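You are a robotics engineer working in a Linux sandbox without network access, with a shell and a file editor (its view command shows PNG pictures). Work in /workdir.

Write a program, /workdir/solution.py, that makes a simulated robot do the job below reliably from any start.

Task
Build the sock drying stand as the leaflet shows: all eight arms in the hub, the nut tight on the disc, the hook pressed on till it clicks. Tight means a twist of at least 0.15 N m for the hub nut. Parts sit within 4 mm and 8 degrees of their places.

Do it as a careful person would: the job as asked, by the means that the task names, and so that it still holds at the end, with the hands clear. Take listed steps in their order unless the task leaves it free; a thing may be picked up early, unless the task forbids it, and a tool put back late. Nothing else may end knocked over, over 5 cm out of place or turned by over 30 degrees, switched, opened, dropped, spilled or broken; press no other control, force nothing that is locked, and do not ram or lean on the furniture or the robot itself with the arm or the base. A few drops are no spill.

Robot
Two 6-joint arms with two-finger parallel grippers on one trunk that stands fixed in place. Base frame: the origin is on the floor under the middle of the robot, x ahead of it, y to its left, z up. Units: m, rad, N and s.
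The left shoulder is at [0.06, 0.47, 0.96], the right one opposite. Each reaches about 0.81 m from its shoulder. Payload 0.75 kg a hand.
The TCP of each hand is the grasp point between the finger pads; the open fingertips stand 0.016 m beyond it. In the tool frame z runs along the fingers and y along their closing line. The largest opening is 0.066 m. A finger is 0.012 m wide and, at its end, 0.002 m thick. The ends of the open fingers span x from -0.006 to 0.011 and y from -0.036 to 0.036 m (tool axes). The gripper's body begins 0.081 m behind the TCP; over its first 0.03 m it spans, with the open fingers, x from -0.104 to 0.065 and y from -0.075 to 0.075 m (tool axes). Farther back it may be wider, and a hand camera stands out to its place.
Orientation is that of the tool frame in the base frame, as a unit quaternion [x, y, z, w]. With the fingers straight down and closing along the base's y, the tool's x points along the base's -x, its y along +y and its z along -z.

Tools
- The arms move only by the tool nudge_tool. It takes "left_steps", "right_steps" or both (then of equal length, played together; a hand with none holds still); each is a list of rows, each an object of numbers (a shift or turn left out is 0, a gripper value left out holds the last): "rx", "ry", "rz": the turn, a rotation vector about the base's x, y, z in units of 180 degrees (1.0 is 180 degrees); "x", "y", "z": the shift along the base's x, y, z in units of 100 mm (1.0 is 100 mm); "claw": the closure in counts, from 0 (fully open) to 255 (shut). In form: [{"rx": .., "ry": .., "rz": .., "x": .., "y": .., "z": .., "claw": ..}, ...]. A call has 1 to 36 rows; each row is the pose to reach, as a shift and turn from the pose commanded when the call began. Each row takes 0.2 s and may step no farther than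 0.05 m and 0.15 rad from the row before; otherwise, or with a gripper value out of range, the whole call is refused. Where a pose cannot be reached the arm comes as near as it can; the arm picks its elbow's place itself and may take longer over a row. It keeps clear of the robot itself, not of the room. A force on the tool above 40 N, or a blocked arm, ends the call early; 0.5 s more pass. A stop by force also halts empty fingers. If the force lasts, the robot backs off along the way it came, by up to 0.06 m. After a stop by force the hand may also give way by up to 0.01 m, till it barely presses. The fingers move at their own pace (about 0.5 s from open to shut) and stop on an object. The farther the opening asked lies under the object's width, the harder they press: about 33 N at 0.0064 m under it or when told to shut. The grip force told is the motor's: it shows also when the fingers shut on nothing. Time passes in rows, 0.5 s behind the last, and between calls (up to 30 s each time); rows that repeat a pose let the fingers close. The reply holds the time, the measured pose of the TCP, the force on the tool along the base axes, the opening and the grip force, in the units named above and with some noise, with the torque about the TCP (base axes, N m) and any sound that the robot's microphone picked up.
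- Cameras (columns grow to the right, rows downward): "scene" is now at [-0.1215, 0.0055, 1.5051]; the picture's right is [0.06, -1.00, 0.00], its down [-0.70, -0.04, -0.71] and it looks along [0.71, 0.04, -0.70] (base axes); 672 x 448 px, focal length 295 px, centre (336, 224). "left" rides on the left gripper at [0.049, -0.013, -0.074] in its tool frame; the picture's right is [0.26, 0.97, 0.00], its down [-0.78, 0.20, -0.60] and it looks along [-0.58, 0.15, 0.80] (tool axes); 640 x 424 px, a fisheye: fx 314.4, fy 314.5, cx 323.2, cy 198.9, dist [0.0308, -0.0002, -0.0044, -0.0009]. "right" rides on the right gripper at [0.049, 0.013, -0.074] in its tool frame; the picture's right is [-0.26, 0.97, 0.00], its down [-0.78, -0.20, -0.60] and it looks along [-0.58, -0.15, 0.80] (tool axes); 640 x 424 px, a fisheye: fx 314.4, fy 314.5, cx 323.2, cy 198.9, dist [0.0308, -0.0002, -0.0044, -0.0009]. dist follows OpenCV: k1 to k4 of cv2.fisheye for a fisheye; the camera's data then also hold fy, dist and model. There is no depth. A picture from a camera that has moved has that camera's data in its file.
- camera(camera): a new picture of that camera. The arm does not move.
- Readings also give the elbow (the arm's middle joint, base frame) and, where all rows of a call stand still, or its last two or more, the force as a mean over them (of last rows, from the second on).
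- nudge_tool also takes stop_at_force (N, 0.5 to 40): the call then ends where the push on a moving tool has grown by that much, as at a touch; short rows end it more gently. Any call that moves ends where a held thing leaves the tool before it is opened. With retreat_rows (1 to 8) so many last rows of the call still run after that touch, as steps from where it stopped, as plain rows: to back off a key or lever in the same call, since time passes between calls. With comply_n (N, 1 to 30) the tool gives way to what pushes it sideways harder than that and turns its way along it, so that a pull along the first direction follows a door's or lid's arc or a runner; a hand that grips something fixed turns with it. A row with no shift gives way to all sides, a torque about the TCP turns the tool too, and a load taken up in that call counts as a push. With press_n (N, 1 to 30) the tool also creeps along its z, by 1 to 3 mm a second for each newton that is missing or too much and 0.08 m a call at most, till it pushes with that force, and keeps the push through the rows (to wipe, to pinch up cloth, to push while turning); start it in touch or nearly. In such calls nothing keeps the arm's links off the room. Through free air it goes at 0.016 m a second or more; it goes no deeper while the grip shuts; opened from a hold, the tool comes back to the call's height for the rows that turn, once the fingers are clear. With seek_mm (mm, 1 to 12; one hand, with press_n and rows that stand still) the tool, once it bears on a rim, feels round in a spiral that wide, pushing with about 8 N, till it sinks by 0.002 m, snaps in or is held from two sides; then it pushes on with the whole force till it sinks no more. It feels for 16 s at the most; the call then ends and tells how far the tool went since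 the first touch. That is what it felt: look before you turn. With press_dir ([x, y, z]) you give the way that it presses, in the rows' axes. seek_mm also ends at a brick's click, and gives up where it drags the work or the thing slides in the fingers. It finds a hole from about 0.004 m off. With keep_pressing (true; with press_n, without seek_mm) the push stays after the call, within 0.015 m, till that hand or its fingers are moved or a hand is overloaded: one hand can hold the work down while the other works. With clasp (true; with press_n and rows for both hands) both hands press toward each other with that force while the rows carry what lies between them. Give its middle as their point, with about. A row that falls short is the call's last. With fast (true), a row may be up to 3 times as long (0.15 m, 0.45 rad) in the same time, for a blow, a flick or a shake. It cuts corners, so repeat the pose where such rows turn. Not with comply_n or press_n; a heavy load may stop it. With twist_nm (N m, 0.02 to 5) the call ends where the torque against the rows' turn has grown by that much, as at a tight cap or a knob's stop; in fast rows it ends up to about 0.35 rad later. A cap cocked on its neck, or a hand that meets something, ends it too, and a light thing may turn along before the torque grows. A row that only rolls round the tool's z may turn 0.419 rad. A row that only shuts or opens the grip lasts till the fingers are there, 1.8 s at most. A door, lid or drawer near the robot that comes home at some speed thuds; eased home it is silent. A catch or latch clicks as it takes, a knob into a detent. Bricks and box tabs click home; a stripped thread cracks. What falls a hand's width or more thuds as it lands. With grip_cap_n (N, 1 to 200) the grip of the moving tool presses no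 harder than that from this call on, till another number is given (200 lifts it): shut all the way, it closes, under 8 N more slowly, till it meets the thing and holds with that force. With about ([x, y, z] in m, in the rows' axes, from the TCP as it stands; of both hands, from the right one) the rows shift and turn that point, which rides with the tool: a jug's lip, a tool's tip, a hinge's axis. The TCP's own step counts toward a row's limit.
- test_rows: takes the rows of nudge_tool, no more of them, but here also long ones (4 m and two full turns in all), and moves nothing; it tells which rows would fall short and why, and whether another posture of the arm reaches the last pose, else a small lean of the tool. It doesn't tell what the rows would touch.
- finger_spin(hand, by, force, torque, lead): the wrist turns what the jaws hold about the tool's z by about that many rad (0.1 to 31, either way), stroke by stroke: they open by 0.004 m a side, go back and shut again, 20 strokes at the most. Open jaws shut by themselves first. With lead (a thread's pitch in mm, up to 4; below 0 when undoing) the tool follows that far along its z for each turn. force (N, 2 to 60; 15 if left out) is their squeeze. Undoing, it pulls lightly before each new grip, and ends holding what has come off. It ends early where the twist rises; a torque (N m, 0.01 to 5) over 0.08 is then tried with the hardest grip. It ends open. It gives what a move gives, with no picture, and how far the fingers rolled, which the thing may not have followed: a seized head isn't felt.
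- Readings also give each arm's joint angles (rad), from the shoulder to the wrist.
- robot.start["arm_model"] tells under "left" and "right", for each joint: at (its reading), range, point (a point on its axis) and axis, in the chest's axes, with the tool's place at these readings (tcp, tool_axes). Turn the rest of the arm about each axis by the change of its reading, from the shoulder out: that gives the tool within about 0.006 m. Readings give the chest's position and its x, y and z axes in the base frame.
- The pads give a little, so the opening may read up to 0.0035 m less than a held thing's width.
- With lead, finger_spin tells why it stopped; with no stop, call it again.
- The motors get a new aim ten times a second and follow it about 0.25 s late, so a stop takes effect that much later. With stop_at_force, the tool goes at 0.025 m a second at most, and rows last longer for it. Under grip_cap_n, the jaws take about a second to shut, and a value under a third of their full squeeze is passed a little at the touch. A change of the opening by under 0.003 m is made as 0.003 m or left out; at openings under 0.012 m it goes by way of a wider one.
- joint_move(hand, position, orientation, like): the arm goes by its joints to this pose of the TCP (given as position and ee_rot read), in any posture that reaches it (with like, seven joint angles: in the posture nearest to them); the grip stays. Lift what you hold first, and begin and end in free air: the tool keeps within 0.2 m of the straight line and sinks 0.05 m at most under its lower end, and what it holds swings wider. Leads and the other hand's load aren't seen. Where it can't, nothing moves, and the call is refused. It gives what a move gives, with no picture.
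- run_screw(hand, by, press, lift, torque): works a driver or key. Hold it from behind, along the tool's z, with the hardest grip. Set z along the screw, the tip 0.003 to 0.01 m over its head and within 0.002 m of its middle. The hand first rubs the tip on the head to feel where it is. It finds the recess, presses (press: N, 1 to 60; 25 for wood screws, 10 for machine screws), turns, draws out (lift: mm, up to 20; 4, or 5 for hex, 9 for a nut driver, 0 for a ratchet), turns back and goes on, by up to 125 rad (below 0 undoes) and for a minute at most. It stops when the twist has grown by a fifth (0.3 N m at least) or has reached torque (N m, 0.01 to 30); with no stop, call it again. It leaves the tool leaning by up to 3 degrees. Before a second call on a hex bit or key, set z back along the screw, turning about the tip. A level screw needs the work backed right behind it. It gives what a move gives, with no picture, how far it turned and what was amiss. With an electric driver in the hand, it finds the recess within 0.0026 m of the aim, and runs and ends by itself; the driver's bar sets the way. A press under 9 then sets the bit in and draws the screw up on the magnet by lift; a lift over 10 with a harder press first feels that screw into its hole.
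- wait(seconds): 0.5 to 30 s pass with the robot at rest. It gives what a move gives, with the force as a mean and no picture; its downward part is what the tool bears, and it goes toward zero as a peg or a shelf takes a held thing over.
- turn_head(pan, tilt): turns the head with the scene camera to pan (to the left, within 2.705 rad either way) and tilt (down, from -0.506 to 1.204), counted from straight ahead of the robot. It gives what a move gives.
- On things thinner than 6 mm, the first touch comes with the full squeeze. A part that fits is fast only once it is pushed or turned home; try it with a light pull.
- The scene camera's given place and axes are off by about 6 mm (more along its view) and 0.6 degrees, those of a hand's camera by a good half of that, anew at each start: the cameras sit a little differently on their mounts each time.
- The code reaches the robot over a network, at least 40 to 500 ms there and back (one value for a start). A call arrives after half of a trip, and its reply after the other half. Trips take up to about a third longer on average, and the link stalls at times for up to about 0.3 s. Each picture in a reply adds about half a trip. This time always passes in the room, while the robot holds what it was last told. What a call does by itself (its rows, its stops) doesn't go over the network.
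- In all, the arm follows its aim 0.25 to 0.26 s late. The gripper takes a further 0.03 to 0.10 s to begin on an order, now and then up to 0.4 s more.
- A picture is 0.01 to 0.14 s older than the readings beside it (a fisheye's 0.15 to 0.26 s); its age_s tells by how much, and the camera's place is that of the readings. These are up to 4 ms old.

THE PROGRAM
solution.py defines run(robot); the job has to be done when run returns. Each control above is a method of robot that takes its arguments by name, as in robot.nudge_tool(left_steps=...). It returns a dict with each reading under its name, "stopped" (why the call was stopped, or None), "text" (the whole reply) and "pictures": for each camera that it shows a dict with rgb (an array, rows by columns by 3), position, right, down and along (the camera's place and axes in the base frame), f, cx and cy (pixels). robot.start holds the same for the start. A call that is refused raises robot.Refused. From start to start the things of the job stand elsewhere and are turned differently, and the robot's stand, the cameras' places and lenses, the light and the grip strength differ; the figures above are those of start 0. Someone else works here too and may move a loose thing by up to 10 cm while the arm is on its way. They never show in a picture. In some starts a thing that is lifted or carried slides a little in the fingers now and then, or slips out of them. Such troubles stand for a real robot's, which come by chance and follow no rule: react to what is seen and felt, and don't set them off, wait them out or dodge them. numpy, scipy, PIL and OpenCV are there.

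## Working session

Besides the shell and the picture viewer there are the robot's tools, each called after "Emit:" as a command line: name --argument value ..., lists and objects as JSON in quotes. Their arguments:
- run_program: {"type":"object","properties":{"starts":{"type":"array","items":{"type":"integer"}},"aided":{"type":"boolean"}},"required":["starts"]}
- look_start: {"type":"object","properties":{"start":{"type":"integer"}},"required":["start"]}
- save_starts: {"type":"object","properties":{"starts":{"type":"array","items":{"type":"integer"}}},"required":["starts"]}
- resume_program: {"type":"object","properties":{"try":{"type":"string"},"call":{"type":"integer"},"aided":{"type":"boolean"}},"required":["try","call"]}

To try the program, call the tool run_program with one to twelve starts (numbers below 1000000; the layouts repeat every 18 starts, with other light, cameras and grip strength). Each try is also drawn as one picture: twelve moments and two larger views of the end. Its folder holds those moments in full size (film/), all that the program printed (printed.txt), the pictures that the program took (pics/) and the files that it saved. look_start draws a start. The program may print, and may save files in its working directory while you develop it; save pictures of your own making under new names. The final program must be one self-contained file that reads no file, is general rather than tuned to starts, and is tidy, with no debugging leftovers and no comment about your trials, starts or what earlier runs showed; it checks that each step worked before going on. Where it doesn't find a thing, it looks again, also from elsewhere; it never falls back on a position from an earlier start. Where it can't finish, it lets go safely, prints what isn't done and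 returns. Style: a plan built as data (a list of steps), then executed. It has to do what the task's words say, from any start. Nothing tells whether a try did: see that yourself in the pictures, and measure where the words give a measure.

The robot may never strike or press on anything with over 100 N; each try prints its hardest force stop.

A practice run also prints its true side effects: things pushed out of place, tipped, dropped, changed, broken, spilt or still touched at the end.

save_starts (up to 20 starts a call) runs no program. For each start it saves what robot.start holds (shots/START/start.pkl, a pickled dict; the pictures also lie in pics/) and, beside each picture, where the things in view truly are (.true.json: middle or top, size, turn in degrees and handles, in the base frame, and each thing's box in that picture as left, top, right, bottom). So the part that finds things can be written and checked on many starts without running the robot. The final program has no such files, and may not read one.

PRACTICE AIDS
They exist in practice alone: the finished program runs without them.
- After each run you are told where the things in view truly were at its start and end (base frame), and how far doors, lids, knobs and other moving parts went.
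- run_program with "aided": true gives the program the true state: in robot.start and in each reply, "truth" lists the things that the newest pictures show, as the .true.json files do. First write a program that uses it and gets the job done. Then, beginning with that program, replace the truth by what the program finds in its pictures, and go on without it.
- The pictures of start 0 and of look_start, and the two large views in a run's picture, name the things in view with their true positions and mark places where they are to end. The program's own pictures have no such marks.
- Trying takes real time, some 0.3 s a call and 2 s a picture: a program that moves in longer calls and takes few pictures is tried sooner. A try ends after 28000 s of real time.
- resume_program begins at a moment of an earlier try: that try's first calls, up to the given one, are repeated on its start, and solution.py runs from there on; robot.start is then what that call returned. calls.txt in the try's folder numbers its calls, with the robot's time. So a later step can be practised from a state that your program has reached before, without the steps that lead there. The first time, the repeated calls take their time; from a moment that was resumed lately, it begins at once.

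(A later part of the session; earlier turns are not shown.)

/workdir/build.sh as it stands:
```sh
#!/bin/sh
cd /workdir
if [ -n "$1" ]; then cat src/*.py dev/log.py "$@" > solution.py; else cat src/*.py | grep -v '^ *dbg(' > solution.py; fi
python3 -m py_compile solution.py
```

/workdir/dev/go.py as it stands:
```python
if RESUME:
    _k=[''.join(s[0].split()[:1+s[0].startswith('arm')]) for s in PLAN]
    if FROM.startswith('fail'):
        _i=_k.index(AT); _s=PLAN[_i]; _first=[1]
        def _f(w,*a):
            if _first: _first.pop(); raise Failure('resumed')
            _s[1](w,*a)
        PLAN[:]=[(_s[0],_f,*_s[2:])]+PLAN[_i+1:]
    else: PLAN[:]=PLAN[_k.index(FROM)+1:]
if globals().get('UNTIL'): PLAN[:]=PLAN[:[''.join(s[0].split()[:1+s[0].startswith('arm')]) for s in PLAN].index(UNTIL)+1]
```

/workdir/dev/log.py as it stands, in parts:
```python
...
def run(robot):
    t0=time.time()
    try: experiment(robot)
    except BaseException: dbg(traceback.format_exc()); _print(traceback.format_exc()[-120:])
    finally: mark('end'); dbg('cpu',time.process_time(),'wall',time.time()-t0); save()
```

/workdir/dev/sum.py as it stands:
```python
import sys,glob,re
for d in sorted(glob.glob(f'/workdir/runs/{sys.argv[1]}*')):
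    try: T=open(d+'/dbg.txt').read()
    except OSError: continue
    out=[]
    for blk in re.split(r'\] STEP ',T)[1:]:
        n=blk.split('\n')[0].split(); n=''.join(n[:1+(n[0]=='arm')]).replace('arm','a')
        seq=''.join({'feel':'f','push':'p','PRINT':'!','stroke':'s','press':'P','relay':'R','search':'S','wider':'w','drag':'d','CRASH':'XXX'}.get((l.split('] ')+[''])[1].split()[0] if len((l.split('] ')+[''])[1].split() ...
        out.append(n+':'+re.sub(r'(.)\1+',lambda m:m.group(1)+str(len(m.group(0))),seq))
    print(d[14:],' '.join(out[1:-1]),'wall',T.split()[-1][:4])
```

```bash
cd /workdir && sed -i "s/finally: mark('end'); dbg('cpu',time.process_time(),'wall',time.time()-t0); save()/finally: mark('end'); dbg('rss',__import__('resource').getrusage(0).ru_maxrss\/\/1024,'cpu',time.process_time(),'wall',time.time()-t0); save()/" dev/log.py && grep -n "rss" dev/log.py && ./build.sh dev/go.py && cat src/20_pictures.py src/30_calibration.py; free -m; df -h /workdir | tail -1; du -sh runs
```

```text
74:    finally: mark('end'); dbg('rss',__import__('resource').getrusage(0).ru_maxrss//1024,'cpu',time.process_time(),'wall',time.time()-t0); save()
# ---------------------------------------------------------------- pictures

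class View:
    """A picture with its lens, the camera's pose as read, and its pose as calibrated."""

    def __init__(self, camera, picture):
        self.camera = camera
        self.rgb = np.ascontiguousarray(picture["rgb"], np.uint8)
        self.focal = np.array([picture["f"], picture.get("fy", picture["f"])])
        self.centre = np.array([picture["cx"], picture["cy"]]) - 0.5
        self.fisheye = None if picture.get("dist") is None else np.r_[np.array(picture["dist"])[::-1], 1]
        axes = np.column_stack([picture["right"], picture["down"], picture["along"]])
        self.read = pose(picture["position"], Rotation.from_matrix(axes).as_matrix())
        self.pose = self.read
        self.joints = None
        self.screens = []
        self.stray = 0.5 * MM if self.fisheye is not None else 2 * MM

    def rays(self, pixels):
        """Unit directions, in the camera's axes, through these pixels."""
        xy = (np.asarray(pixels, float) - self.centre) / self.focal
        if self.fisheye is None:
            return unit(np.concatenate([xy, np.ones_like(xy[..., :1])], -1))
        radius = np.linalg.norm(xy, axis=-1, keepdims=True) + 1e-12
        angle = radius
        for _ in range(8):
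            angle = radius / np.polyval(self.fisheye, angle ** 2)
        return np.concatenate([xy * np.sin(angle) / radius, np.cos(angle)], -1)

    def project(self, points):
        """The pixels of points in the base frame."""
        local = (points - self.pose[:3, 3]) @ self.pose[:3, :3]
        if self.fisheye is None:
            scale = 1 / np.maximum(local[..., 2], 1e-3)
        else:
            radius = np.hypot(local[..., 0], local[..., 1]) + 1e-12
            angle = np.minimum(np.arctan2(radius, local[..., 2]), 1.5)
            scale = angle * np.polyval(self.fisheye, angle ** 2) / radius
        return self.centre + self.focal * local[..., :2] * scale[..., None]

    def shows(self, pixels, margin=5):
        rows, columns = self.rgb.shape[:2]
        inside = np.all((pixels >= margin) & (pixels < [columns - margin, rows - margin]), -1)
        if self.fisheye is not None:
            inside &= np.linalg.norm(pixels - self.centre, axis=-1) < 1.04 * self.focal[0] - margin
        return inside

    def slopes(self):
        """How each colour changes along the columns and along the rows, against the brightness nearby."""
        image = cv2.GaussianBlur(self.rgb.astype(np.float32), (0, 0), 0.6)
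        level = cv2.GaussianBlur(image.mean(2), (0, 0), 8)[..., None] + 60
        return [(cv2.Sobel(image, cv2.CV_32F, *way) * 1250 / level).astype(np.int16) for way in ((1, 0), (0, 1))]

    def slopes_at(self, pixels):
        return [1e-4 * cv2.remap(slope, pixels.astype(np.float32), None, cv2.INTER_CUBIC).astype(np.float32)
                for slope in self.slopes]


# ---------------------------------------------------------------- self-calibration

def feature_tracks(views):
    """Features that several views share, as arrays of view number, feature number and ray."""
    sift = cv2.SIFT_create(1200, contrastThreshold=0.015, enable_precise_upscale=True)
    rays, looks = [], []
    for view in views:
        keys, found = sift.detectAndCompute(cv2.cvtColor(view.rgb, cv2.COLOR_RGB2GRAY), None)
        pixels = np.array([key.pt for key in keys]).reshape(-1, 2)
        found = np.zeros((0, 128), np.float32) if found is None else found
        ray = view.rays(pixels)
        keep = view.shows(pixels) & ~hidden(apply(view.pose, 2 * ray), view.pose[:3, 3], view.screens, 5 * MM)
        rays.append(ray[keep])
        looks.append(np.sqrt(found[keep] / found[keep].sum(1, keepdims=True)))
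    first = np.cumsum([0] + [len(ray) for ray in rays])
    links = [np.zeros((0, 2), int)]
    for a, b in itertools.combinations(range(len(views)), 2):
        if min(len(rays[a]), len(rays[b])) < 12:
            continue
        likeness = looks[a] @ looks[b].T
        own = np.arange(len(likeness))
        partner, best = likeness.argmax(1), likeness.max(1)
        mutual = likeness.argmax(0)[partner] == own
        likeness[own, partner] = 0
        own = own[mutual & (1 - best < 0.55 * (1 - likeness.max(1)))]
        if len(own) < 12:
            continue
        x, y = rays[a][own], rays[b][partner[own]]
        _, agree = cv2.findEssentialMat(x[:, :2] / x[:, 2:], y[:, :2] / y[:, 2:], np.eye(3), cv2.RANSAC,
                                        0.99, 0.003, 200)
        if agree is not None and agree.sum() >= 10:
            own = own[agree[:, 0] > 0]
            links.append(np.c_[first[a] + own, first[b] + partner[own]])
    links = np.vstack(links)
    graph = sparse.coo_matrix((np.ones(len(links)), links.T), shape=(first[-1], first[-1]))
    track = connected_components(graph, directed=False)[1]
    seen_in = np.repeat(np.arange(len(views)), np.diff(first))
    distinct = np.bincount(np.unique(np.c_[track, seen_in], axis=0)[:, 0])
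    keep = (distinct[track] >= 2) & (distinct[track] >= 0.9 * np.bincount(track)[track])
    return seen_in[keep], np.unique(track[keep], return_inverse=True)[1], np.vstack(rays)[keep]


def block_rows(blocks, columns, count):
    """A sparse matrix with one block in each block row."""
    return sparse.bsr_matrix((blocks, columns, np.arange(len(blocks) + 1)),
                             shape=(len(blocks) * blocks.shape[1], count * blocks.shape[2])).tocsr()


def bundle_adjust(tracks, camera_poses, spread):
    """Finds the unknowns of camera_poses(unknowns), expected within spread, for which the tracks' rays meet.

    Each camera may also stray a little by itself, as the encoders are coarse. Returns the unknowns and, for
    each view, how many of its rays agree with them."""
    seen_in, track, rays = tracks
    size, views, features = len(spread), len(camera_poses(0 * spread)), track.max(initial=0) + 1
    stiffness = np.r_[spread, np.tile([0.35 * MM] * 3 + [0.0009] * 3, views)] ** -2.0
    x = np.zeros(len(stiffness))
    for step, tolerance in enumerate([0.05] * 5 + [0.015] * 5 + [0.005] * 5 + [0.0015] * 12):
        nominal = camera_poses(x[:size])
        poses = np.array([nudged(T, stray) for T, stray in zip(nominal, x[size:].reshape(-1, 6))])
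        eye, seen = poses[seen_in, :3, 3], np.einsum("nij,nj->ni", poses[seen_in, :3, :3], rays)
        if step in (0, 5, 10):
            across = (1 + tolerance ** 2) * np.eye(3) - seen[:, :, None] * seen[:, None]
            total, pull = np.zeros((features, 3, 3)), np.zeros((features, 3, 1))
            np.add.at(total, track, across)
            np.add.at(pull, track, across @ (eye + seen)[..., None])
            points = np.linalg.solve(total + 1e-12 * np.eye(3), pull)[..., 0]
        distance = np.linalg.norm(points[track] - eye, axis=1)
        expected = (points[track] - eye) / distance[:, None]
        miss = np.linalg.norm(expected - seen, axis=1)
        weight = ((distance > 0.08) / np.hypot(tolerance, miss))[:, None, None]
        by_point = weight * (np.eye(3) - expected[:, :, None] * expected[:, None]) / distance[:, None, None]
        A = block_rows(np.concatenate([-by_point, weight * cross_matrices(seen)], 2), seen_in, views)
        B = block_rows(by_point, track, features)
        residual = (weight[:, 0] * (expected - seen)).ravel()
        own = np.zeros((features, 3, 3))
        np.add.at(own, track, by_point.transpose(0, 2, 1) @ by_point)
        loose = block_rows(np.linalg.inv(own + 4 * np.eye(3)), np.arange(features), features)
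        coupling, point_pull = A.T @ B, B.T @ residual
        if step % 5 == 0:
            by_unknown = [np.concatenate([between(*pair) for pair in zip(nominal, camera_poses(x[:size] + d))])
                          for d in 1e-5 * np.eye(size)]
            G = np.c_[1e5 * np.array(by_unknown).T, np.eye(6 * views)]
        normal = G.T @ (A.T @ A - coupling @ loose @ coupling.T).toarray() @ G + np.diag(stiffness)
        change = -np.linalg.solve(normal, G.T @ (A.T @ residual - coupling @ (loose @ point_pull)) + stiffness * x)
        x += change
        points -= (loose @ (point_pull + coupling.T @ (G @ change))).reshape(-1, 3)
    return x[:size], np.bincount(seen_in, miss < 0.003, views)


               total        used        free      shared  buff/cache   available
Mem:            3984         356        3309          13         545        3628
Swap:              0           0           0
/dev/vda        252G  4.0G   78G   5% /
2.5G	runs
```

```bash
cd /workdir && cat src/50_robot.py; cat dev/surveys.py
```

```text
# ---------------------------------------------------------------- the robot

OPEN = 0.066
STIFFNESS = np.array([100.0, 260, 260, 40, 80, 28])
IDLE_FRICTION = np.array([0.42, 0.4, 0.5, 0.09, 0.18, 0.12])
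LOAD_FRICTION = np.array([0, 0.57, 0.55, 0, 0.1, 0])


class Arm:
    """One arm. Joint angles and tool poses are the true ones, as far as the calibration knows them."""

    def __init__(self, rig, side):
        self.rig, self.side = rig, side
        start = rig.readings
        model = start["arm_model"][side]
        self.sign = np.array([1 if axis == "y" else np.sign(model["axis"][0][2]) for axis, _ in CHAIN])
        self.limits = np.delete(model["range"], 2, 0) + [0.04, -0.04]
        self.limits[2, 0], self.limits[4, 0] = 0.38, 0.25
        self.shoulder_read = pose(np.round(np.add(start["chest position"], model["point"][1]), 2))
        self.mount_read = inverse(self.tool_read()) @ View(side, start["pictures"][side]).read
        self.aim = self.offset = np.zeros(6)
        self.calibrate(np.zeros(18))
        self.way, self.trim = np.zeros(6), np.zeros(6)
        self.in_step = self.by_joints = False
        self.held = self.hold = self.width = None

    def calibrate(self, errors):
        self.aim, self.offset = self.aim + errors[:6] - self.offset, errors[:6]
        self.mount = nudged(self.mount_read, errors[6:12])
        self.shoulder = nudged(self.shoulder_read, errors[12:])

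    def reading(self, name):
        return np.array(self.rig.readings[f"{self.side}_{name}"], float)

    def tool_read(self):
        return pose(self.reading("position"), Rotation.from_quat(self.reading("ee_rot")).as_matrix())

    def joints(self):
        """The joint angles, made finer by the reading of the tool's position."""
        q = np.delete(self.reading("joint angles"), 2) * self.sign
        where = forward(self.shoulder_read, q)[0][:3, 3]
        J = jacobian(self.shoulder_read, q, where)[:3]
        return q + J.T @ np.linalg.solve(J @ J.T + 0.02 * np.eye(3), self.reading("position") - where) + self.offset

    def tool(self, q=None):
        return forward(self.shoulder, self.joints() if q is None else q)[0]

    def opening(self):
        return float(self.reading("gripper_width"))

    def has_slipped(self):
        return self.held and (self.width is None or abs(self.opening() - self.width) > 3 * MM)

    def bears(self):
        return self.reading("ft_force")[2] > 9

    def solve(self, T):
        """Joint angles for a tool pose, or None where it is out of reach or near a singular posture."""
        q = backward(self.shoulder, T)
        return q if self.margin(q) >= 0 else None

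    def reach(self, T):
        q = self.solve(T)
        if q is None:
            raise Failure(f"the {self.side} arm cannot reach there")
        return q

    def margin(self, q):
        """How far the nearest joint is from its limit."""
        return np.minimum(q - self.offset - self.limits[:, 0], self.limits[:, 1] - q + self.offset).min(-1)

    def strain(self, T):
        """How awkward tool poses are for the arm: about 0 if easy, 1 near a limit or stretched, infinite beyond."""
        q = backward(self.shoulder, T)
        margin = self.margin(q)
        return np.where(margin > 0.04, np.exp((0.1 - margin) / 0.12) + 2 * np.maximum(1.25 - q[..., 2], 0) ** 2, np.inf)

    def sag(self, q):
        """How far each joint comes to rest from its aim under the arm's own weight."""
        T, points, _ = forward(self.shoulder, q)
        weights = ((points[4], 3.2, 3), (apply(T, [0, 0, -0.1]), 5.8, 5))
        torque = sum(-weight * jacobian(self.shoulder, q, point)[2] * (np.arange(6) < bearers)
                     for point, weight, bearers in weights)
        return torque / STIFFNESS

    def flex(self, q, force):
        """How far each joint's aim has to lie beyond it for the tool to exert this force."""
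        return force @ jacobian(self.shoulder, q, self.tool(q)[:3, 3])[:3] / STIFFNESS

    def dead_band(self, q):
        """How far each joint trails its aim through friction, which grows with the load."""
        return IDLE_FRICTION / STIFFNESS + LOAD_FRICTION * np.abs(self.sag(q))

    def bodies(self, q=None, opening=None):
        """The fingers, the palm, the forearm and the upper arm."""
        q = self.joints() if q is None else q
        T, points, _ = forward(self.shoulder, q)
        upper = self.shoulder @ turn("z", q[0]) @ turn("y", q[1])
        forearm = pose(points[4], (upper @ turn("y", q[2]))[:3, :3])
        hand = hand_bodies(T, self.opening() if opening is None else opening)
        return hand + [(FOREARM_LINK, forearm), (UPPER_LINK, upper)]

    def hop(self, aim):
        """Sets the aim by the joints, which is more exact than rows are."""
        T = forward(self.shoulder_read, aim - self.offset)[0]
        reply = self.rig.call("joint_move", hand=self.side, position=T[:3, 3].tolist(),
                              orientation=Rotation.from_matrix(T[:3, :3]).as_quat().tolist(),
                              like=np.insert((aim - self.offset) * self.sign, 2, 0).tolist())
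        self.aim, self.in_step, self.by_joints = aim, True, True
        if reply["stopped"]:
            self.lose_step()
            raise Stopped(reply["stopped"])

    def jump(self, q):
        self.hop(q - self.sag(q))

    def play(self, aims, speed=0.2, opening=None, **options):
        """Moves the aim through these joint angles. Returns the last reply."""
        path = [self.aim]
        for aim in aims:
            start = path[-1]
            for count in itertools.count(int(np.abs(aim - start).max() / 0.2) + 1):
                piece = np.linspace(start, aim, count + 1)
                tools = [self.tool(q) for q in piece]
                steps = np.array([between(a, b) for a, b in zip(tools, tools[1:])]).reshape(-1, 2, 3)
                if np.all(np.linalg.norm(steps, axis=2) <= [0.2 * speed, 0.145]):
                    break
            path.extend(piece[1:])
        path += path[-1:] * np.searchsorted([0.003, 0.015], np.linalg.norm(steps[-1], axis=1) @ [1, 0.1])
        for first in range(1, len(path), 36):
            begin = forward(self.shoulder_read, self.aim - self.offset)[0]
            steps = [between(begin, forward(self.shoulder_read, q - self.offset)[0]) for q in path[first:first + 36]]
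            rows = [dict(zip(("x", "y", "z", "rx", "ry", "rz"), np.r_[s[:3] * 10, s[3:] / np.pi].tolist()))
                    for s in steps]
            if opening is not None:
                rows[0]["claw"] = round(255 * (1 - min(opening, OPEN) / OPEN))
            reply = self.rig.call("nudge_tool", **{self.side + "_steps": rows}, **options)
            self.aim, self.by_joints = path[first + len(rows) - 1], False
            if reply["stopped"] or any(words in reply["text"] for words in ("out of reach", "would meet")):
                self.lose_step()
                raise Stopped(reply["stopped"] or f"the {self.side} arm fell short")
        return reply

    def lose_step(self):
        """After a stop the robot aims at where it stood, which is known only roughly."""
        self.aim, self.in_step, self.by_joints = self.joints(), False, False

    def aims(self, path, force=None):
        """The aims that draw the joints along this path against friction and weight, and add a force at the tool."""
        aims, last = [], self.joints()
        for q in path:
            moves = np.abs(q - last) > 0.0012
            self.way, last = np.where(moves, np.sign(q - last), self.way), np.where(moves, q, last)
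            aims.append(q - self.sag(q) + self.way * self.dead_band(q) + self.trim)
            if force is not None:
                aims[-1] += self.flex(q, force)
        return aims

    def straight(self, T):
        """Joint angles along the straight line to a tool pose."""
        start = self.tool()
        step = between(start, T)
        count = int(max(np.linalg.norm(step[:3]) / 0.02, np.linalg.norm(step[3:]) / 0.12)) + 1
        return [self.reach(nudged(start, step * (k + 1) / count)) for k in range(count)]

    def glide(self, T, speed=0.12, force=None, **options):
        return self.play(self.aims(self.straight(T), force), speed, **options)

    def press(self, T, push, speed):
        """Goes straight to a pose and then bears down on what is there."""
        path = self.straight(T)
        return self.play(self.aims(path) + self.aims(path[-1:], -push * UP), speed)

    def sink(self, depth):
        """Lowers the tool by up to this depth, till it comes down on something."""
        start, sunk, before = self.tool(), 0.0, -np.inf
        while before + 0.8 * MM < sunk < depth:
            self.hop(*self.aims([self.reach(shift(z=-sunk - 4 * MM) @ start)]))
            sunk, before = start[2, 3] - self.tool()[2, 3], sunk

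    def settle(self, T, slack, point=(0, 0, 0), tries=6):
        """Brings a point of the tool within slack (sideways, in height, in turn) of its place at T.

        Where the tool comes down on something, it stays just over that."""
        trim = self.trim
        if not self.by_joints:
            self.hop(*self.aims([self.reach(T)]))
        for _ in range(tries):
            miss = between(self.tool() @ pose(point), T @ pose(point)) / np.repeat(slack, [2, 1, 3])
            if max(np.linalg.norm(miss[:2]), abs(miss[2]), np.linalg.norm(miss[3:])) < 1 or self.bears():
                break
            self.correct(T, slack, point)
        if self.bears():
            self.trim = trim
            self.hop(*self.aims([self.reach(shift(z=1.5 * MM) @ self.tool())]))
            dbg('      touched', self.reading('ft_force'))
        else:
            self.take_trim()
        dbg('      settled', _, fmt(between(self.tool() @ pose(point), T @ pose(point)) * 1e3), '| trim', fmt(self.trim * 1e3, '%.0f'))

    def take_trim(self):
        """Notes how far the aim lies from where weight and friction alone would put it."""
        q = self.joints()
        self.trim = self.aim - (q - self.sag(q) + self.way * self.dead_band(q))
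        self.trim /= max(1, np.abs(self.trim).max() / 0.05)

    def correct(self, T, slack, point):
        """One small move toward T: the one with the least expected miss, as a joint that turns back lands less surely."""
        q, scale, options = self.joints(), 1 / np.repeat(slack, [2, 1, 3]), []
        here = self.tool(q) @ pose(point)
        miss, J = scale * between(here, T @ pose(point)), scale[:, None] * jacobian(self.shoulder, q, here[:3, 3])
        for used in itertools.product((0, 1), repeat=3):
            free = J * (used + (1, 1, 1))
            move = np.linalg.solve(free.T @ free + 10 * np.eye(6), free.T @ miss)
            scatter = np.where(move * self.way < 0, 0.3 * self.dead_band(q), 0.0007) * (move != 0)
            options.append((np.sum((J @ move - miss) ** 2) + np.sum((J * scatter) ** 2), move))
        self.take_trim()
        self.hop(*self.aims([q + min(options, key=lambda option: option[0])[1]]))

    def relax(self, opening=None):
        """Takes all strain out of the arm where it stands."""
        self.way = np.zeros(6)
        self.play(self.aims([self.joints()]), opening=opening)

    def grip(self, opening, **options):
        self.play([self.aim], opening=opening, **options)


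class Rig:
    """The robot: its latest readings, its two arms and its cameras."""

    def __init__(self, robot):
        self.robot, self.readings = robot, robot.start
        self.arms = {side: Arm(self, side) for side in ("left", "right")}
        self.head_mount, self.sounds = np.eye(4), ""

    def call(self, name, **arguments):
        try:
            reply = getattr(self.robot, name)(**arguments)
        except self.robot.Refused as refusal:
            raise Failure(f"{name} was refused: {refusal}") from refusal
        if "left_position" in reply:
            self.readings = reply
        self.sounds += str(reply.get("heard", ""))
        return reply

    def camera_pose(self, view):
        if view.camera == "scene":
            return view.read @ self.head_mount
        arm = self.arms[view.camera]
        return arm.tool(view.joints + arm.offset) @ arm.mount

    def look(self, camera):
        view = View(camera, self.call("camera", camera=camera)["pictures"][camera])
        for arm in self.arms.values():
            q = arm.joints()
            if arm.side == camera:
                exact = backward(arm.shoulder_read, view.read @ inverse(arm.mount_read))
                if np.abs(exact + arm.offset - q).max() < 0.05:
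                    q = exact + arm.offset
                view.joints, view.tool = q - arm.offset, arm.tool(q)
                view.screens += [(shape, T, 0.8 * MM) for shape, T in hand_bodies(view.tool, arm.opening() + 3.6 * MM)[:2]]
            else:
                view.screens += [(shape, T, 2 * MM) for shape, T in arm.bodies(q, arm.opening() + 4 * MM)]
        view.pose = self.camera_pose(view)
        return view

    def calibrate(self, views):
        """Finds the joints' offsets and how the arms and cameras sit, from pictures of a room at rest."""
        def camera_poses(errors):
            self.head_mount = nudged(np.eye(4), errors[:6])
            for arm, own in zip(self.arms.values(), errors[6:].reshape(2, -1)):
                arm.calibrate(own)
            return [self.camera_pose(view) for view in views]

        spread = np.repeat([8 * MM, 0.01] + [0.02, 0.04, 3 * MM, 0.006, 2 * MM, 0.005] * 2, 3)
        errors, agreeing = bundle_adjust(feature_tracks(views), camera_poses, spread)
        for view, T in zip(views, camera_poses(errors)):
            moved = T @ inverse(view.pose)
            view.screens = [(shape, moved @ U, margin) for shape, U, margin in view.screens]
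            view.pose = T
        return agreeing


# surveys.py RUN... : offline survey on logged views, against the truth
exec(open('/workdir/dev/lib.py').read())
import re
NAMES={'foot':'sock stand foot','arm board':'arm board','hub board':'hub board','pole':'square pole','hub':'sock stand hub','disc':'locking disc','nut':'hub nut','hook':'sock stand hook','arm':'peg arm'}
for run in sys.argv[1:]:
    L,V,D=load(run); w=world(run,'find'); w.bench=b=Bench(w.rig); M={}
    def dbg(*a): M.setdefault(a[1],[]).append(a[2][3:6])
    t=time.time(); b.survey(V[:31]); out=[]
    for th in b.things:
        if th.kind is LEAFLET: continue
        ts=[t for v in V[:31] for t in v.truth or [] if t['name']==NAMES[th.kind.name]]
        e=None if th.pose is None else min(np.linalg.norm((th.middle-t['centre'])[:2]) for t in ts)*1e3 if ts else 0
        bad='' if e is not None and e<14 else '!MISS' if e is None else '!WRONG'
        if e is not None and ts and th.kind is not PEG_ARM and abs(angle_between(th.pose[:3,2],UP)/DEG-ts[0]['tilt'])>10: bad+='!TILT'
        if bad or th.kind in (POLE,HUB,DISC,NUT,HOOK): out.append(th.kind.name+','.join(M[th.kind.name][:2])+bad)
    print(run,*out,'arms',min(M['arm']),len(M['arm']),'%.0fs'%(time.time()-t),flush=True)
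```

Emit:
run_program --starts '[31,22,34,36,45,37,49]' --aided true

```text
start 31: the program ran to its end; ended at 1279 s after 676 calls; force stops 0; side effects: none; picture: runs/032_start31/film.png
truly, at the start (base frame, m): sock stand foot middle [0.452, -0.077, 0.773], turned -137.0 degrees; square pole middle [0.563, -0.436, 0.825], turned -104.0 degrees; sock stand hub middle [0.305, -0.457, 0.791], turned -108.0 degrees; peg arm middle [0.331, 0.2, 0.786], turned -92.0 degrees; peg arm middle [0.367, 0.199, 0.786], turned -92.0 degrees; peg arm middle [0.403, 0.198, 0.786], turned -92.0 degrees; peg arm middle [0.439, 0.197, 0.786], turned -92.0 degrees; peg arm middle [0.475, 0.196, 0.786], turned -92.0 degrees; peg arm middle [0.511, 0.195, 0.786], turned -92.0 degrees; peg arm middle [0.547, 0.194, 0.786], turned -92.0 degrees; peg arm middle [0.583, 0.193, 0.786], turned -92.0 degrees; locking disc middle [0.369, -0.334, 0.755], turned 87.0 degrees; hub nut middle [0.497, -0.32, 0.765], turned -170.0 degrees; sock stand hook middle [0.394, -0.424, 0.756], turned -60.0 degrees; arm board middle [0.457, 0.192, 0.773], turned -92.0 degrees; hub board middle [0.486, -0.371, 0.756], turned -104.0 degrees
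truly, at the end (base frame, m): sock stand foot middle [0.33, 0.019, 0.773], turned -121.0 degrees; square pole middle [0.33, 0.019, 0.833], turned -31.0 degrees; sock stand hub middle [0.33, 0.019, 0.919], turned -121.0 degrees; peg arm middle [0.251, 0.0, 0.914], turned -168.0 degrees; peg arm middle [0.312, 0.098, 0.914], turned 103.0 degrees; peg arm middle [0.348, -0.061, 0.914], turned -78.0 degrees; peg arm middle [0.409, 0.037, 0.914], turned 13.0 degrees; peg arm middle [0.261, 0.062, 0.914], turned 147.0 degrees; peg arm middle [0.373, 0.088, 0.914], turned 58.0 degrees; peg arm middle [0.286, -0.05, 0.914], turned -123.0 degrees; peg arm middle [0.4, -0.024, 0.914], turned -32.0 degrees; locking disc middle [0.33, 0.018, 0.951], turned -72.0 degrees; hub nut middle [0.33, 0.019, 0.97], turned -91.0 degrees; sock stand hook middle [0.33, 0.018, 1.006], turned -142.0 degrees
The arm has slipped.
The stand is built.

start 22: the program ran to its end; ended at 1258 s after 733 calls; force stops 0; side effects: none; picture: runs/032_start22/film.png
truly, at the start (base frame, m): sock stand foot middle [0.482, 0.059, 0.774], turned 99.0 degrees; square pole middle [0.539, -0.311, 0.827], turned -91.0 degrees; sock stand hub middle [0.276, -0.286, 0.792], turned -176.0 degrees; peg arm middle [0.402, 0.432, 0.788], turned -108.0 degrees; peg arm middle [0.437, 0.421, 0.788], turned -108.0 degrees; peg arm middle [0.471, 0.409, 0.788], turned -108.0 degrees; peg arm middle [0.505, 0.398, 0.788], turned -108.0 degrees; peg arm middle [0.539, 0.387, 0.788], turned -108.0 degrees; peg arm middle [0.574, 0.376, 0.788], turned -108.0 degrees; peg arm middle [0.608, 0.365, 0.788], turned -108.0 degrees; peg arm middle [0.642, 0.354, 0.788], turned -108.0 degrees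; locking disc middle [0.469, -0.198, 0.757], turned 119.0 degrees; hub nut middle [0.447, -0.323, 0.766], turned -35.0 degrees; sock stand hook middle [0.4, -0.221, 0.758], turned -65.0 degrees; arm board middle [0.521, 0.389, 0.775], turned -108.0 degrees; hub board middle [0.45, -0.264, 0.758], turned -91.0 degrees
truly, at the end (base frame, m): sock stand foot middle [0.35, 0.042, 0.774], turned 105.0 degrees; square pole middle [0.35, 0.042, 0.835], turned -75.0 degrees; sock stand hub middle [0.35, 0.042, 0.92], turned 105.0 degrees; peg arm middle [0.42, 0.001, 0.916], turned -31.0 degrees; peg arm middle [0.429, 0.062, 0.916], turned 14.0 degrees; peg arm middle [0.369, -0.037, 0.916], turned -77.0 degrees; peg arm middle [0.307, -0.028, 0.916], turned -122.0 degrees; peg arm middle [0.271, 0.022, 0.916], turned -166.0 degrees; peg arm middle [0.28, 0.083, 0.916], turned 149.0 degrees; peg arm middle [0.392, 0.112, 0.916], turned 58.0 degrees; peg arm middle [0.331, 0.121, 0.916], turned 103.0 degrees; locking disc middle [0.35, 0.043, 0.953], turned 79.0 degrees; hub nut middle [0.35, 0.042, 0.972], turned 172.0 degrees; sock stand hook middle [0.349, 0.042, 1.008], turned -165.0 degrees
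The stand is built.

start 34: the program ran to its end; ended at 1059 s after 670 calls; force stops 0; side effects: none; picture: runs/032_start34/film.png
truly, at the start (base frame, m): sock stand foot middle [0.542, 0.059, 0.777], turned -78.0 degrees; square pole middle [0.661, -0.255, 0.83], turned -73.0 degrees; sock stand hub middle [0.55, -0.268, 0.803], turned 144.0 degrees; peg arm middle [0.351, 0.361, 0.791], turned -99.0 degrees; peg arm middle [0.387, 0.355, 0.791], turned -99.0 degrees; peg arm middle [0.422, 0.349, 0.791], turned -99.0 degrees; peg arm middle [0.458, 0.343, 0.791], turned -99.0 degrees; peg arm middle [0.493, 0.337, 0.791], turned -99.0 degrees; peg arm middle [0.529, 0.331, 0.791], turned -99.0 degrees; peg arm middle [0.565, 0.326, 0.791], turned -99.0 degrees; peg arm middle [0.6, 0.32, 0.791], turned -99.0 degrees; locking disc middle [0.683, -0.182, 0.758], turned 23.0 degrees; hub nut middle [0.385, -0.338, 0.761], turned 164.0 degrees; sock stand hook middle [0.608, -0.215, 0.761], turned -127.0 degrees; arm board middle [0.475, 0.336, 0.778], turned -99.0 degrees; hub board middle [0.562, -0.238, 0.761], turned -73.0 degrees
truly, at the end (base frame, m): sock stand foot middle [0.376, 0.061, 0.777], turned -83.0 degrees; square pole middle [0.376, 0.061, 0.838], turned 8.0 degrees; sock stand hub middle [0.376, 0.061, 0.923], turned 98.0 degrees; peg arm middle [0.312, 0.111, 0.919], turned 141.0 degrees; peg arm middle [0.385, -0.02, 0.919], turned -84.0 degrees; peg arm middle [0.295, 0.051, 0.919], turned -173.0 degrees; peg arm middle [0.367, 0.142, 0.919], turned 96.0 degrees; peg arm middle [0.457, 0.071, 0.919], turned 6.0 degrees; peg arm middle [0.326, -0.003, 0.919], turned -129.0 degrees; peg arm middle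 [0.44, 0.011, 0.919], turned -39.0 degrees; peg arm middle [0.427, 0.124, 0.919], turned 51.0 degrees; locking disc middle [0.376, 0.061, 0.956], turned -127.0 degrees; hub nut middle [0.376, 0.061, 0.975], turned 27.0 degrees; sock stand hook middle [0.376, 0.061, 1.011], turned -177.0 degrees
The stand is built.

start 36: the program ran to its end; ended at 1096 s after 664 calls; force stops 0; side effects: none; picture: runs/032_start36/film.png
truly, at the start (base frame, m): sock stand foot middle [0.56, 0.008, 0.776], turned 132.0 degrees; square pole middle [0.604, -0.385, 0.828], turned -95.0 degrees; sock stand hub middle [0.504, -0.329, 0.802], turned 64.0 degrees; peg arm middle [0.436, 0.252, 0.789], turned -82.0 degrees; peg arm middle [0.471, 0.257, 0.789], turned -82.0 degrees; peg arm middle [0.507, 0.262, 0.789], turned -82.0 degrees; peg arm middle [0.542, 0.267, 0.789], turned -82.0 degrees; peg arm middle [0.578, 0.273, 0.789], turned -82.0 degrees; peg arm middle [0.614, 0.278, 0.789], turned -82.0 degrees; peg arm middle [0.649, 0.283, 0.789], turned -82.0 degrees; peg arm middle [0.685, 0.288, 0.789], turned -82.0 degrees; locking disc middle [0.667, -0.381, 0.75], turned 37.0 degrees; hub nut middle [0.426, -0.396, 0.768], turned 64.0 degrees; sock stand hook middle [0.344, -0.323, 0.752], turned -111.0 degrees; arm board middle [0.561, 0.266, 0.776], turned -82.0 degrees; hub board middle [0.518, -0.331, 0.759], turned -95.0 degrees
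truly, at the end (base frame, m): sock stand foot middle [0.411, 0.053, 0.776], turned 141.0 degrees; square pole middle [0.411, 0.052, 0.836], turned -39.0 degrees; sock stand hub middle [0.411, 0.052, 0.922], turned 51.0 degrees; peg arm middle [0.33, 0.046, 0.917], turned -176.0 degrees; peg arm middle [0.404, 0.133, 0.917], turned 94.0 degrees; peg arm middle [0.349, 0.105, 0.917], turned 140.0 degrees; peg arm middle [0.464, 0.114, 0.917], turned 49.0 degrees; peg arm middle [0.416, -0.029, 0.917], turned -86.0 degrees; peg arm middle [0.492, 0.059, 0.917], turned 4.0 degrees; peg arm middle [0.472, -0.001, 0.917], turned -41.0 degrees; peg arm middle [0.358, -0.01, 0.917], turned -131.0 degrees; locking disc middle [0.411, 0.052, 0.954], turned -137.0 degrees; hub nut middle [0.411, 0.052, 0.973], turned -49.0 degrees; sock stand hook middle [0.411, 0.053, 1.009], turned 123.0 degrees
The stand is built.

start 45: the program ran to its end; ended at 1154 s after 711 calls; force stops 0; side effects: none; picture: runs/032_start45/film.png
truly, at the start (base frame, m): sock stand foot middle [0.465, 0.025, 0.767], turned 145.0 degrees; square pole middle [0.606, -0.349, 0.819], turned -85.0 degrees; sock stand hub middle [0.484, -0.259, 0.793], turned -107.0 degrees; peg arm middle [0.303, 0.291, 0.78], turned -86.0 degrees; peg arm middle [0.339, 0.294, 0.78], turned -86.0 degrees; peg arm middle [0.375, 0.296, 0.78], turned -86.0 degrees; peg arm middle [0.41, 0.299, 0.78], turned -86.0 degrees; peg arm middle [0.446, 0.301, 0.78], turned -86.0 degrees; peg arm middle [0.482, 0.304, 0.78], turned -86.0 degrees; peg arm middle [0.518, 0.307, 0.78], turned -86.0 degrees; peg arm middle [0.554, 0.309, 0.78], turned -86.0 degrees; locking disc middle [0.355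, -0.366, 0.741], turned 121.0 degrees; hub nut middle [0.654, -0.327, 0.752], turned -80.0 degrees; sock stand hook middle [0.587, -0.256, 0.751], turned -24.0 degrees; arm board middle [0.429, 0.296, 0.767], turned -86.0 degrees
truly, at the end (base frame, m): sock stand foot middle [0.351, 0.04, 0.767], turned 138.0 degrees; square pole middle [0.351, 0.04, 0.827], turned 49.0 degrees; sock stand hub middle [0.351, 0.04, 0.913], turned -131.0 degrees; peg arm middle [0.406, 0.1, 0.908], turned 47.0 degrees; peg arm middle [0.29, 0.095, 0.908], turned 137.0 degrees; peg arm middle [0.355, -0.041, 0.908], turned -88.0 degrees; peg arm middle [0.295, -0.019, 0.908], turned -133.0 degrees; peg arm middle [0.411, -0.014, 0.908], turned -43.0 degrees; peg arm middle [0.269, 0.036, 0.908], turned -178.0 degrees; peg arm middle [0.432, 0.044, 0.908], turned 2.0 degrees; peg arm middle [0.346, 0.122, 0.908], turned 93.0 degrees; locking disc middle [0.35, 0.04, 0.945], turned -8.0 degrees; hub nut middle [0.351, 0.04, 0.964], turned -94.0 degrees; sock stand hook middle [0.351, 0.041, 1.0], turned 111.0 degrees
The pole has slipped.
The stand is built.

start 37: the program ran to its end; ended at 1002 s after 645 calls; force stops 0; side effects: none; picture: runs/032_start37/film.png
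truly, at the start (base frame, m): sock stand foot middle [0.583, 0.127, 0.771], turned -110.0 degrees; square pole middle [0.671, -0.217, 0.823], turned -88.0 degrees; sock stand hub middle [0.659, -0.149, 0.797], turned -77.0 degrees; peg arm middle [0.412, 0.355, 0.784], turned -81.0 degrees; peg arm middle [0.447, 0.361, 0.784], turned -81.0 degrees; peg arm middle [0.483, 0.366, 0.784], turned -81.0 degrees; peg arm middle [0.519, 0.372, 0.784], turned -81.0 degrees; peg arm middle [0.554, 0.377, 0.784], turned -81.0 degrees; peg arm middle [0.59, 0.383, 0.784], turned -81.0 degrees; peg arm middle [0.625, 0.389, 0.784], turned -81.0 degrees; peg arm middle [0.661, 0.394, 0.784], turned -81.0 degrees; locking disc middle [0.414, -0.146, 0.745], turned -138.0 degrees; hub nut middle [0.561, -0.116, 0.763], turned -168.0 degrees; sock stand hook middle [0.488, -0.256, 0.752], turned 30.0 degrees; arm board middle [0.537, 0.371, 0.771], turned -81.0 degrees; hub board middle [0.579, -0.175, 0.754], turned -88.0 degrees
truly, at the end (base frame, m): sock stand foot middle [0.449, 0.105, 0.771], turned -109.0 degrees; square pole middle [0.449, 0.105, 0.831], turned -19.0 degrees; sock stand hub middle [0.449, 0.105, 0.917], turned -109.0 degrees; peg arm middle [0.375, 0.071, 0.912], turned -156.0 degrees; peg arm middle [0.414, 0.179, 0.912], turned 114.0 degrees; peg arm middle [0.482, 0.031, 0.912], turned -66.0 degrees; peg arm middle [0.523, 0.139, 0.912], turned 24.0 degrees; peg arm middle [0.372, 0.133, 0.912], turned 160.0 degrees; peg arm middle [0.478, 0.181, 0.912], turned 69.0 degrees; peg arm middle [0.42, 0.029, 0.912], turned -111.0 degrees; peg arm middle [0.525, 0.077, 0.912], turned -21.0 degrees; locking disc middle [0.449, 0.104, 0.949], turned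 143.0 degrees; hub nut middle [0.449, 0.105, 0.968], turned 176.0 degrees; sock stand hook middle [0.448, 0.105, 1.004], turned -173.0 degrees
The stand is built.

start 49: the program ran to its end; ended at 1027 s after 672 calls; force stops 0; side effects: none; picture: runs/032_start49/film.png
truly, at the start (base frame, m): sock stand foot middle [0.452, -0.076, 0.785], turned -137.0 degrees; square pole middle [0.563, -0.436, 0.837], turned -104.0 degrees; sock stand hub middle [0.306, -0.457, 0.803], turned -108.0 degrees; peg arm middle [0.331, 0.2, 0.798], turned -92.0 degrees; peg arm middle [0.367, 0.199, 0.798], turned -92.0 degrees; peg arm middle [0.403, 0.198, 0.798], turned -92.0 degrees; peg arm middle [0.439, 0.197, 0.798], turned -92.0 degrees; peg arm middle [0.475, 0.196, 0.798], turned -92.0 degrees; peg arm middle [0.511, 0.195, 0.798], turned -92.0 degrees; peg arm middle [0.547, 0.194, 0.798], turned -92.0 degrees; peg arm middle [0.583, 0.193, 0.798], turned -92.0 degrees; locking disc middle [0.369, -0.334, 0.767], turned 87.0 degrees; hub nut middle [0.497, -0.32, 0.777], turned -170.0 degrees; sock stand hook middle [0.394, -0.424, 0.768], turned -60.0 degrees; hub board middle [0.486, -0.371, 0.768], turned -104.0 degrees; arm board middle [0.457, 0.192, 0.785], turned -92.0 degrees
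truly, at the end (base frame, m): sock stand foot middle [0.337, 0.024, 0.785], turned -120.0 degrees; square pole middle [0.337, 0.024, 0.845], turned -30.0 degrees; sock stand hub middle [0.337, 0.024, 0.931], turned 151.0 degrees; peg arm middle [0.317, 0.103, 0.926], turned 104.0 degrees; peg arm middle [0.258, 0.004, 0.926], turned -167.0 degrees; peg arm middle [0.356, -0.055, 0.926], turned -77.0 degrees; peg arm middle [0.416, 0.044, 0.926], turned 14.0 degrees; peg arm middle [0.266, 0.065, 0.926], turned 149.0 degrees; peg arm middle [0.379, 0.093, 0.926], turned 59.0 degrees; peg arm middle [0.295, -0.046, 0.926], turned -122.0 degrees; peg arm middle [0.407, -0.018, 0.926], turned -31.0 degrees; locking disc middle [0.337, 0.024, 0.963], turned -67.0 degrees; hub nut middle [0.337, 0.024, 0.983], turned 39.0 degrees; sock stand hook middle [0.336, 0.023, 1.018], turned -150.0 degrees
The arm has slipped.
The stand is built.
```

```bash
cd /workdir; python3 dev/sum.py 032; for d in runs/032*; do grep -h 'rss' $d/dbg.txt; done; grep -h PRINT runs/032*/dbg.txt | cut -c1-150
```

```text
032_start22 place:d4 pole:f4p3 hub:f2p2 order: a1:f13p2w a2:f5p2 a3:f4p a4:f17!f6p a5:f2p a6:f5p2w a7:f3p a8:w2f6p2w disc:f16p2 nut:f2s13 hook:Rf3p2P8 wall 1923
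032_start31 place:d4 pole:f4p3 hub:wf3p2 order: a1:f2p a2:f3p2 a3:f3p a4:!2Sf4p a5:f4p2 a6:f3p2 a7:f4pw a8:f3p disc:f2p nut:f2s13 hook:f2pP7 wall 1864
032_start34 place:d5 pole:wf3p3 hub:f2p3 order: a1:f4p a2:f4p a3:f4p2 a4:f4p a5:f2p2w a6:f2p2 a7:f2p a8:f4p disc:wf3p nut:wf13ps13 hook:f5pP7 wall 1657
032_start36 place:d4 pole:f6p6 hub:f3p3 order: a1:f8p a2:wf3p a3:f2p a4:f2p a5:Rwf2p2 a6:f2p2 a7:wf10p2w a8:f3p disc:f4p2 nut:fps13 hook:wf3p3P8 wall 1736
032_start37 place:d4 pole:f4p3 hub:f2p2 order: a1:f3p a2:f3p a3:f2p a4:f3p2 a5:f3p2 a6:f4p a7:f3p2 a8:f2p disc:f3p2 nut:fs13w hook:wfpP7 wall 1544
032_start45 place:d3 pole:!2Sf4p3w hub:f2p2 order: a1:wf4p2 a2:f7p2 a3:wf3p2 a4:f2p2 a5:f3p2 a6:f2p a7:wf9p3 a8:wf5p2 disc:f2p2 nut:S6wf3ws13 hook:wf2pP7 wall 1750
032_start49 place:d5 pole:f3p4 hub:f2p2 order: a1:wf3p2 a2:f2p2 a3:f4p2 a4:f4p2 a5:!2f3p a6:wf2p a7:f6p2 a8:f3p2 disc:f3p nut:wf2ps13 hook:f3pP7 wall 1615
[733 v138 1258s] rss 495 cpu 105.541456086 wall 1923.5035390853882
[676 v138 1279s] rss 499 cpu 101.459293122 wall 1864.818332195282
[670 v134 1059s] rss 481 cpu 92.469563008 wall 1657.574268579483
[664 v132 1096s] rss 484 cpu 95.298268039 wall 1736.0877566337585
[645 v132 1002s] rss 481 cpu 97.862419132 wall 1544.8326532840729
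[711 v154 1154s] rss 513 cpu 109.760988218 wall 1750.9211626052856
[672 v138 1027s] rss 488 cpu 95.587118746 wall 1615.1488146781921
[302 v75 534s] PRINT Trouble with 'arm 4 into the hub': the arm does not find its way in.
[733 v138 1258s] PRINT The stand is built.
[271 v73 542s] PRINT Trouble with 'arm 4 into the hub': stopped in row 10 (left hand): the held thing left the tool; the commanded pose is now the mea
[273 v73 544s] PRINT The arm has slipped.
[676 v138 1279s] PRINT The stand is built.
[670 v134 1059s] PRINT The stand is built.
[664 v132 1096s] PRINT The stand is built.
[645 v132 1002s] PRINT The stand is built.
[91 v33 166s] PRINT Trouble with 'pole into the foot': stopped in row 8 (right hand): the held thing left the tool; the commanded pose is now the meas
[93 v33 168s] PRINT The pole has slipped.
[711 v154 1154s] PRINT The stand is built.
[302 v80 476s] PRINT Trouble with 'arm 5 into the hub': stopped in row 6 (left hand): the held thing left the tool; the commanded pose is now the meas
[304 v80 478s] PRINT The arm has slipped.
[672 v138 1027s] PRINT The stand is built.
```

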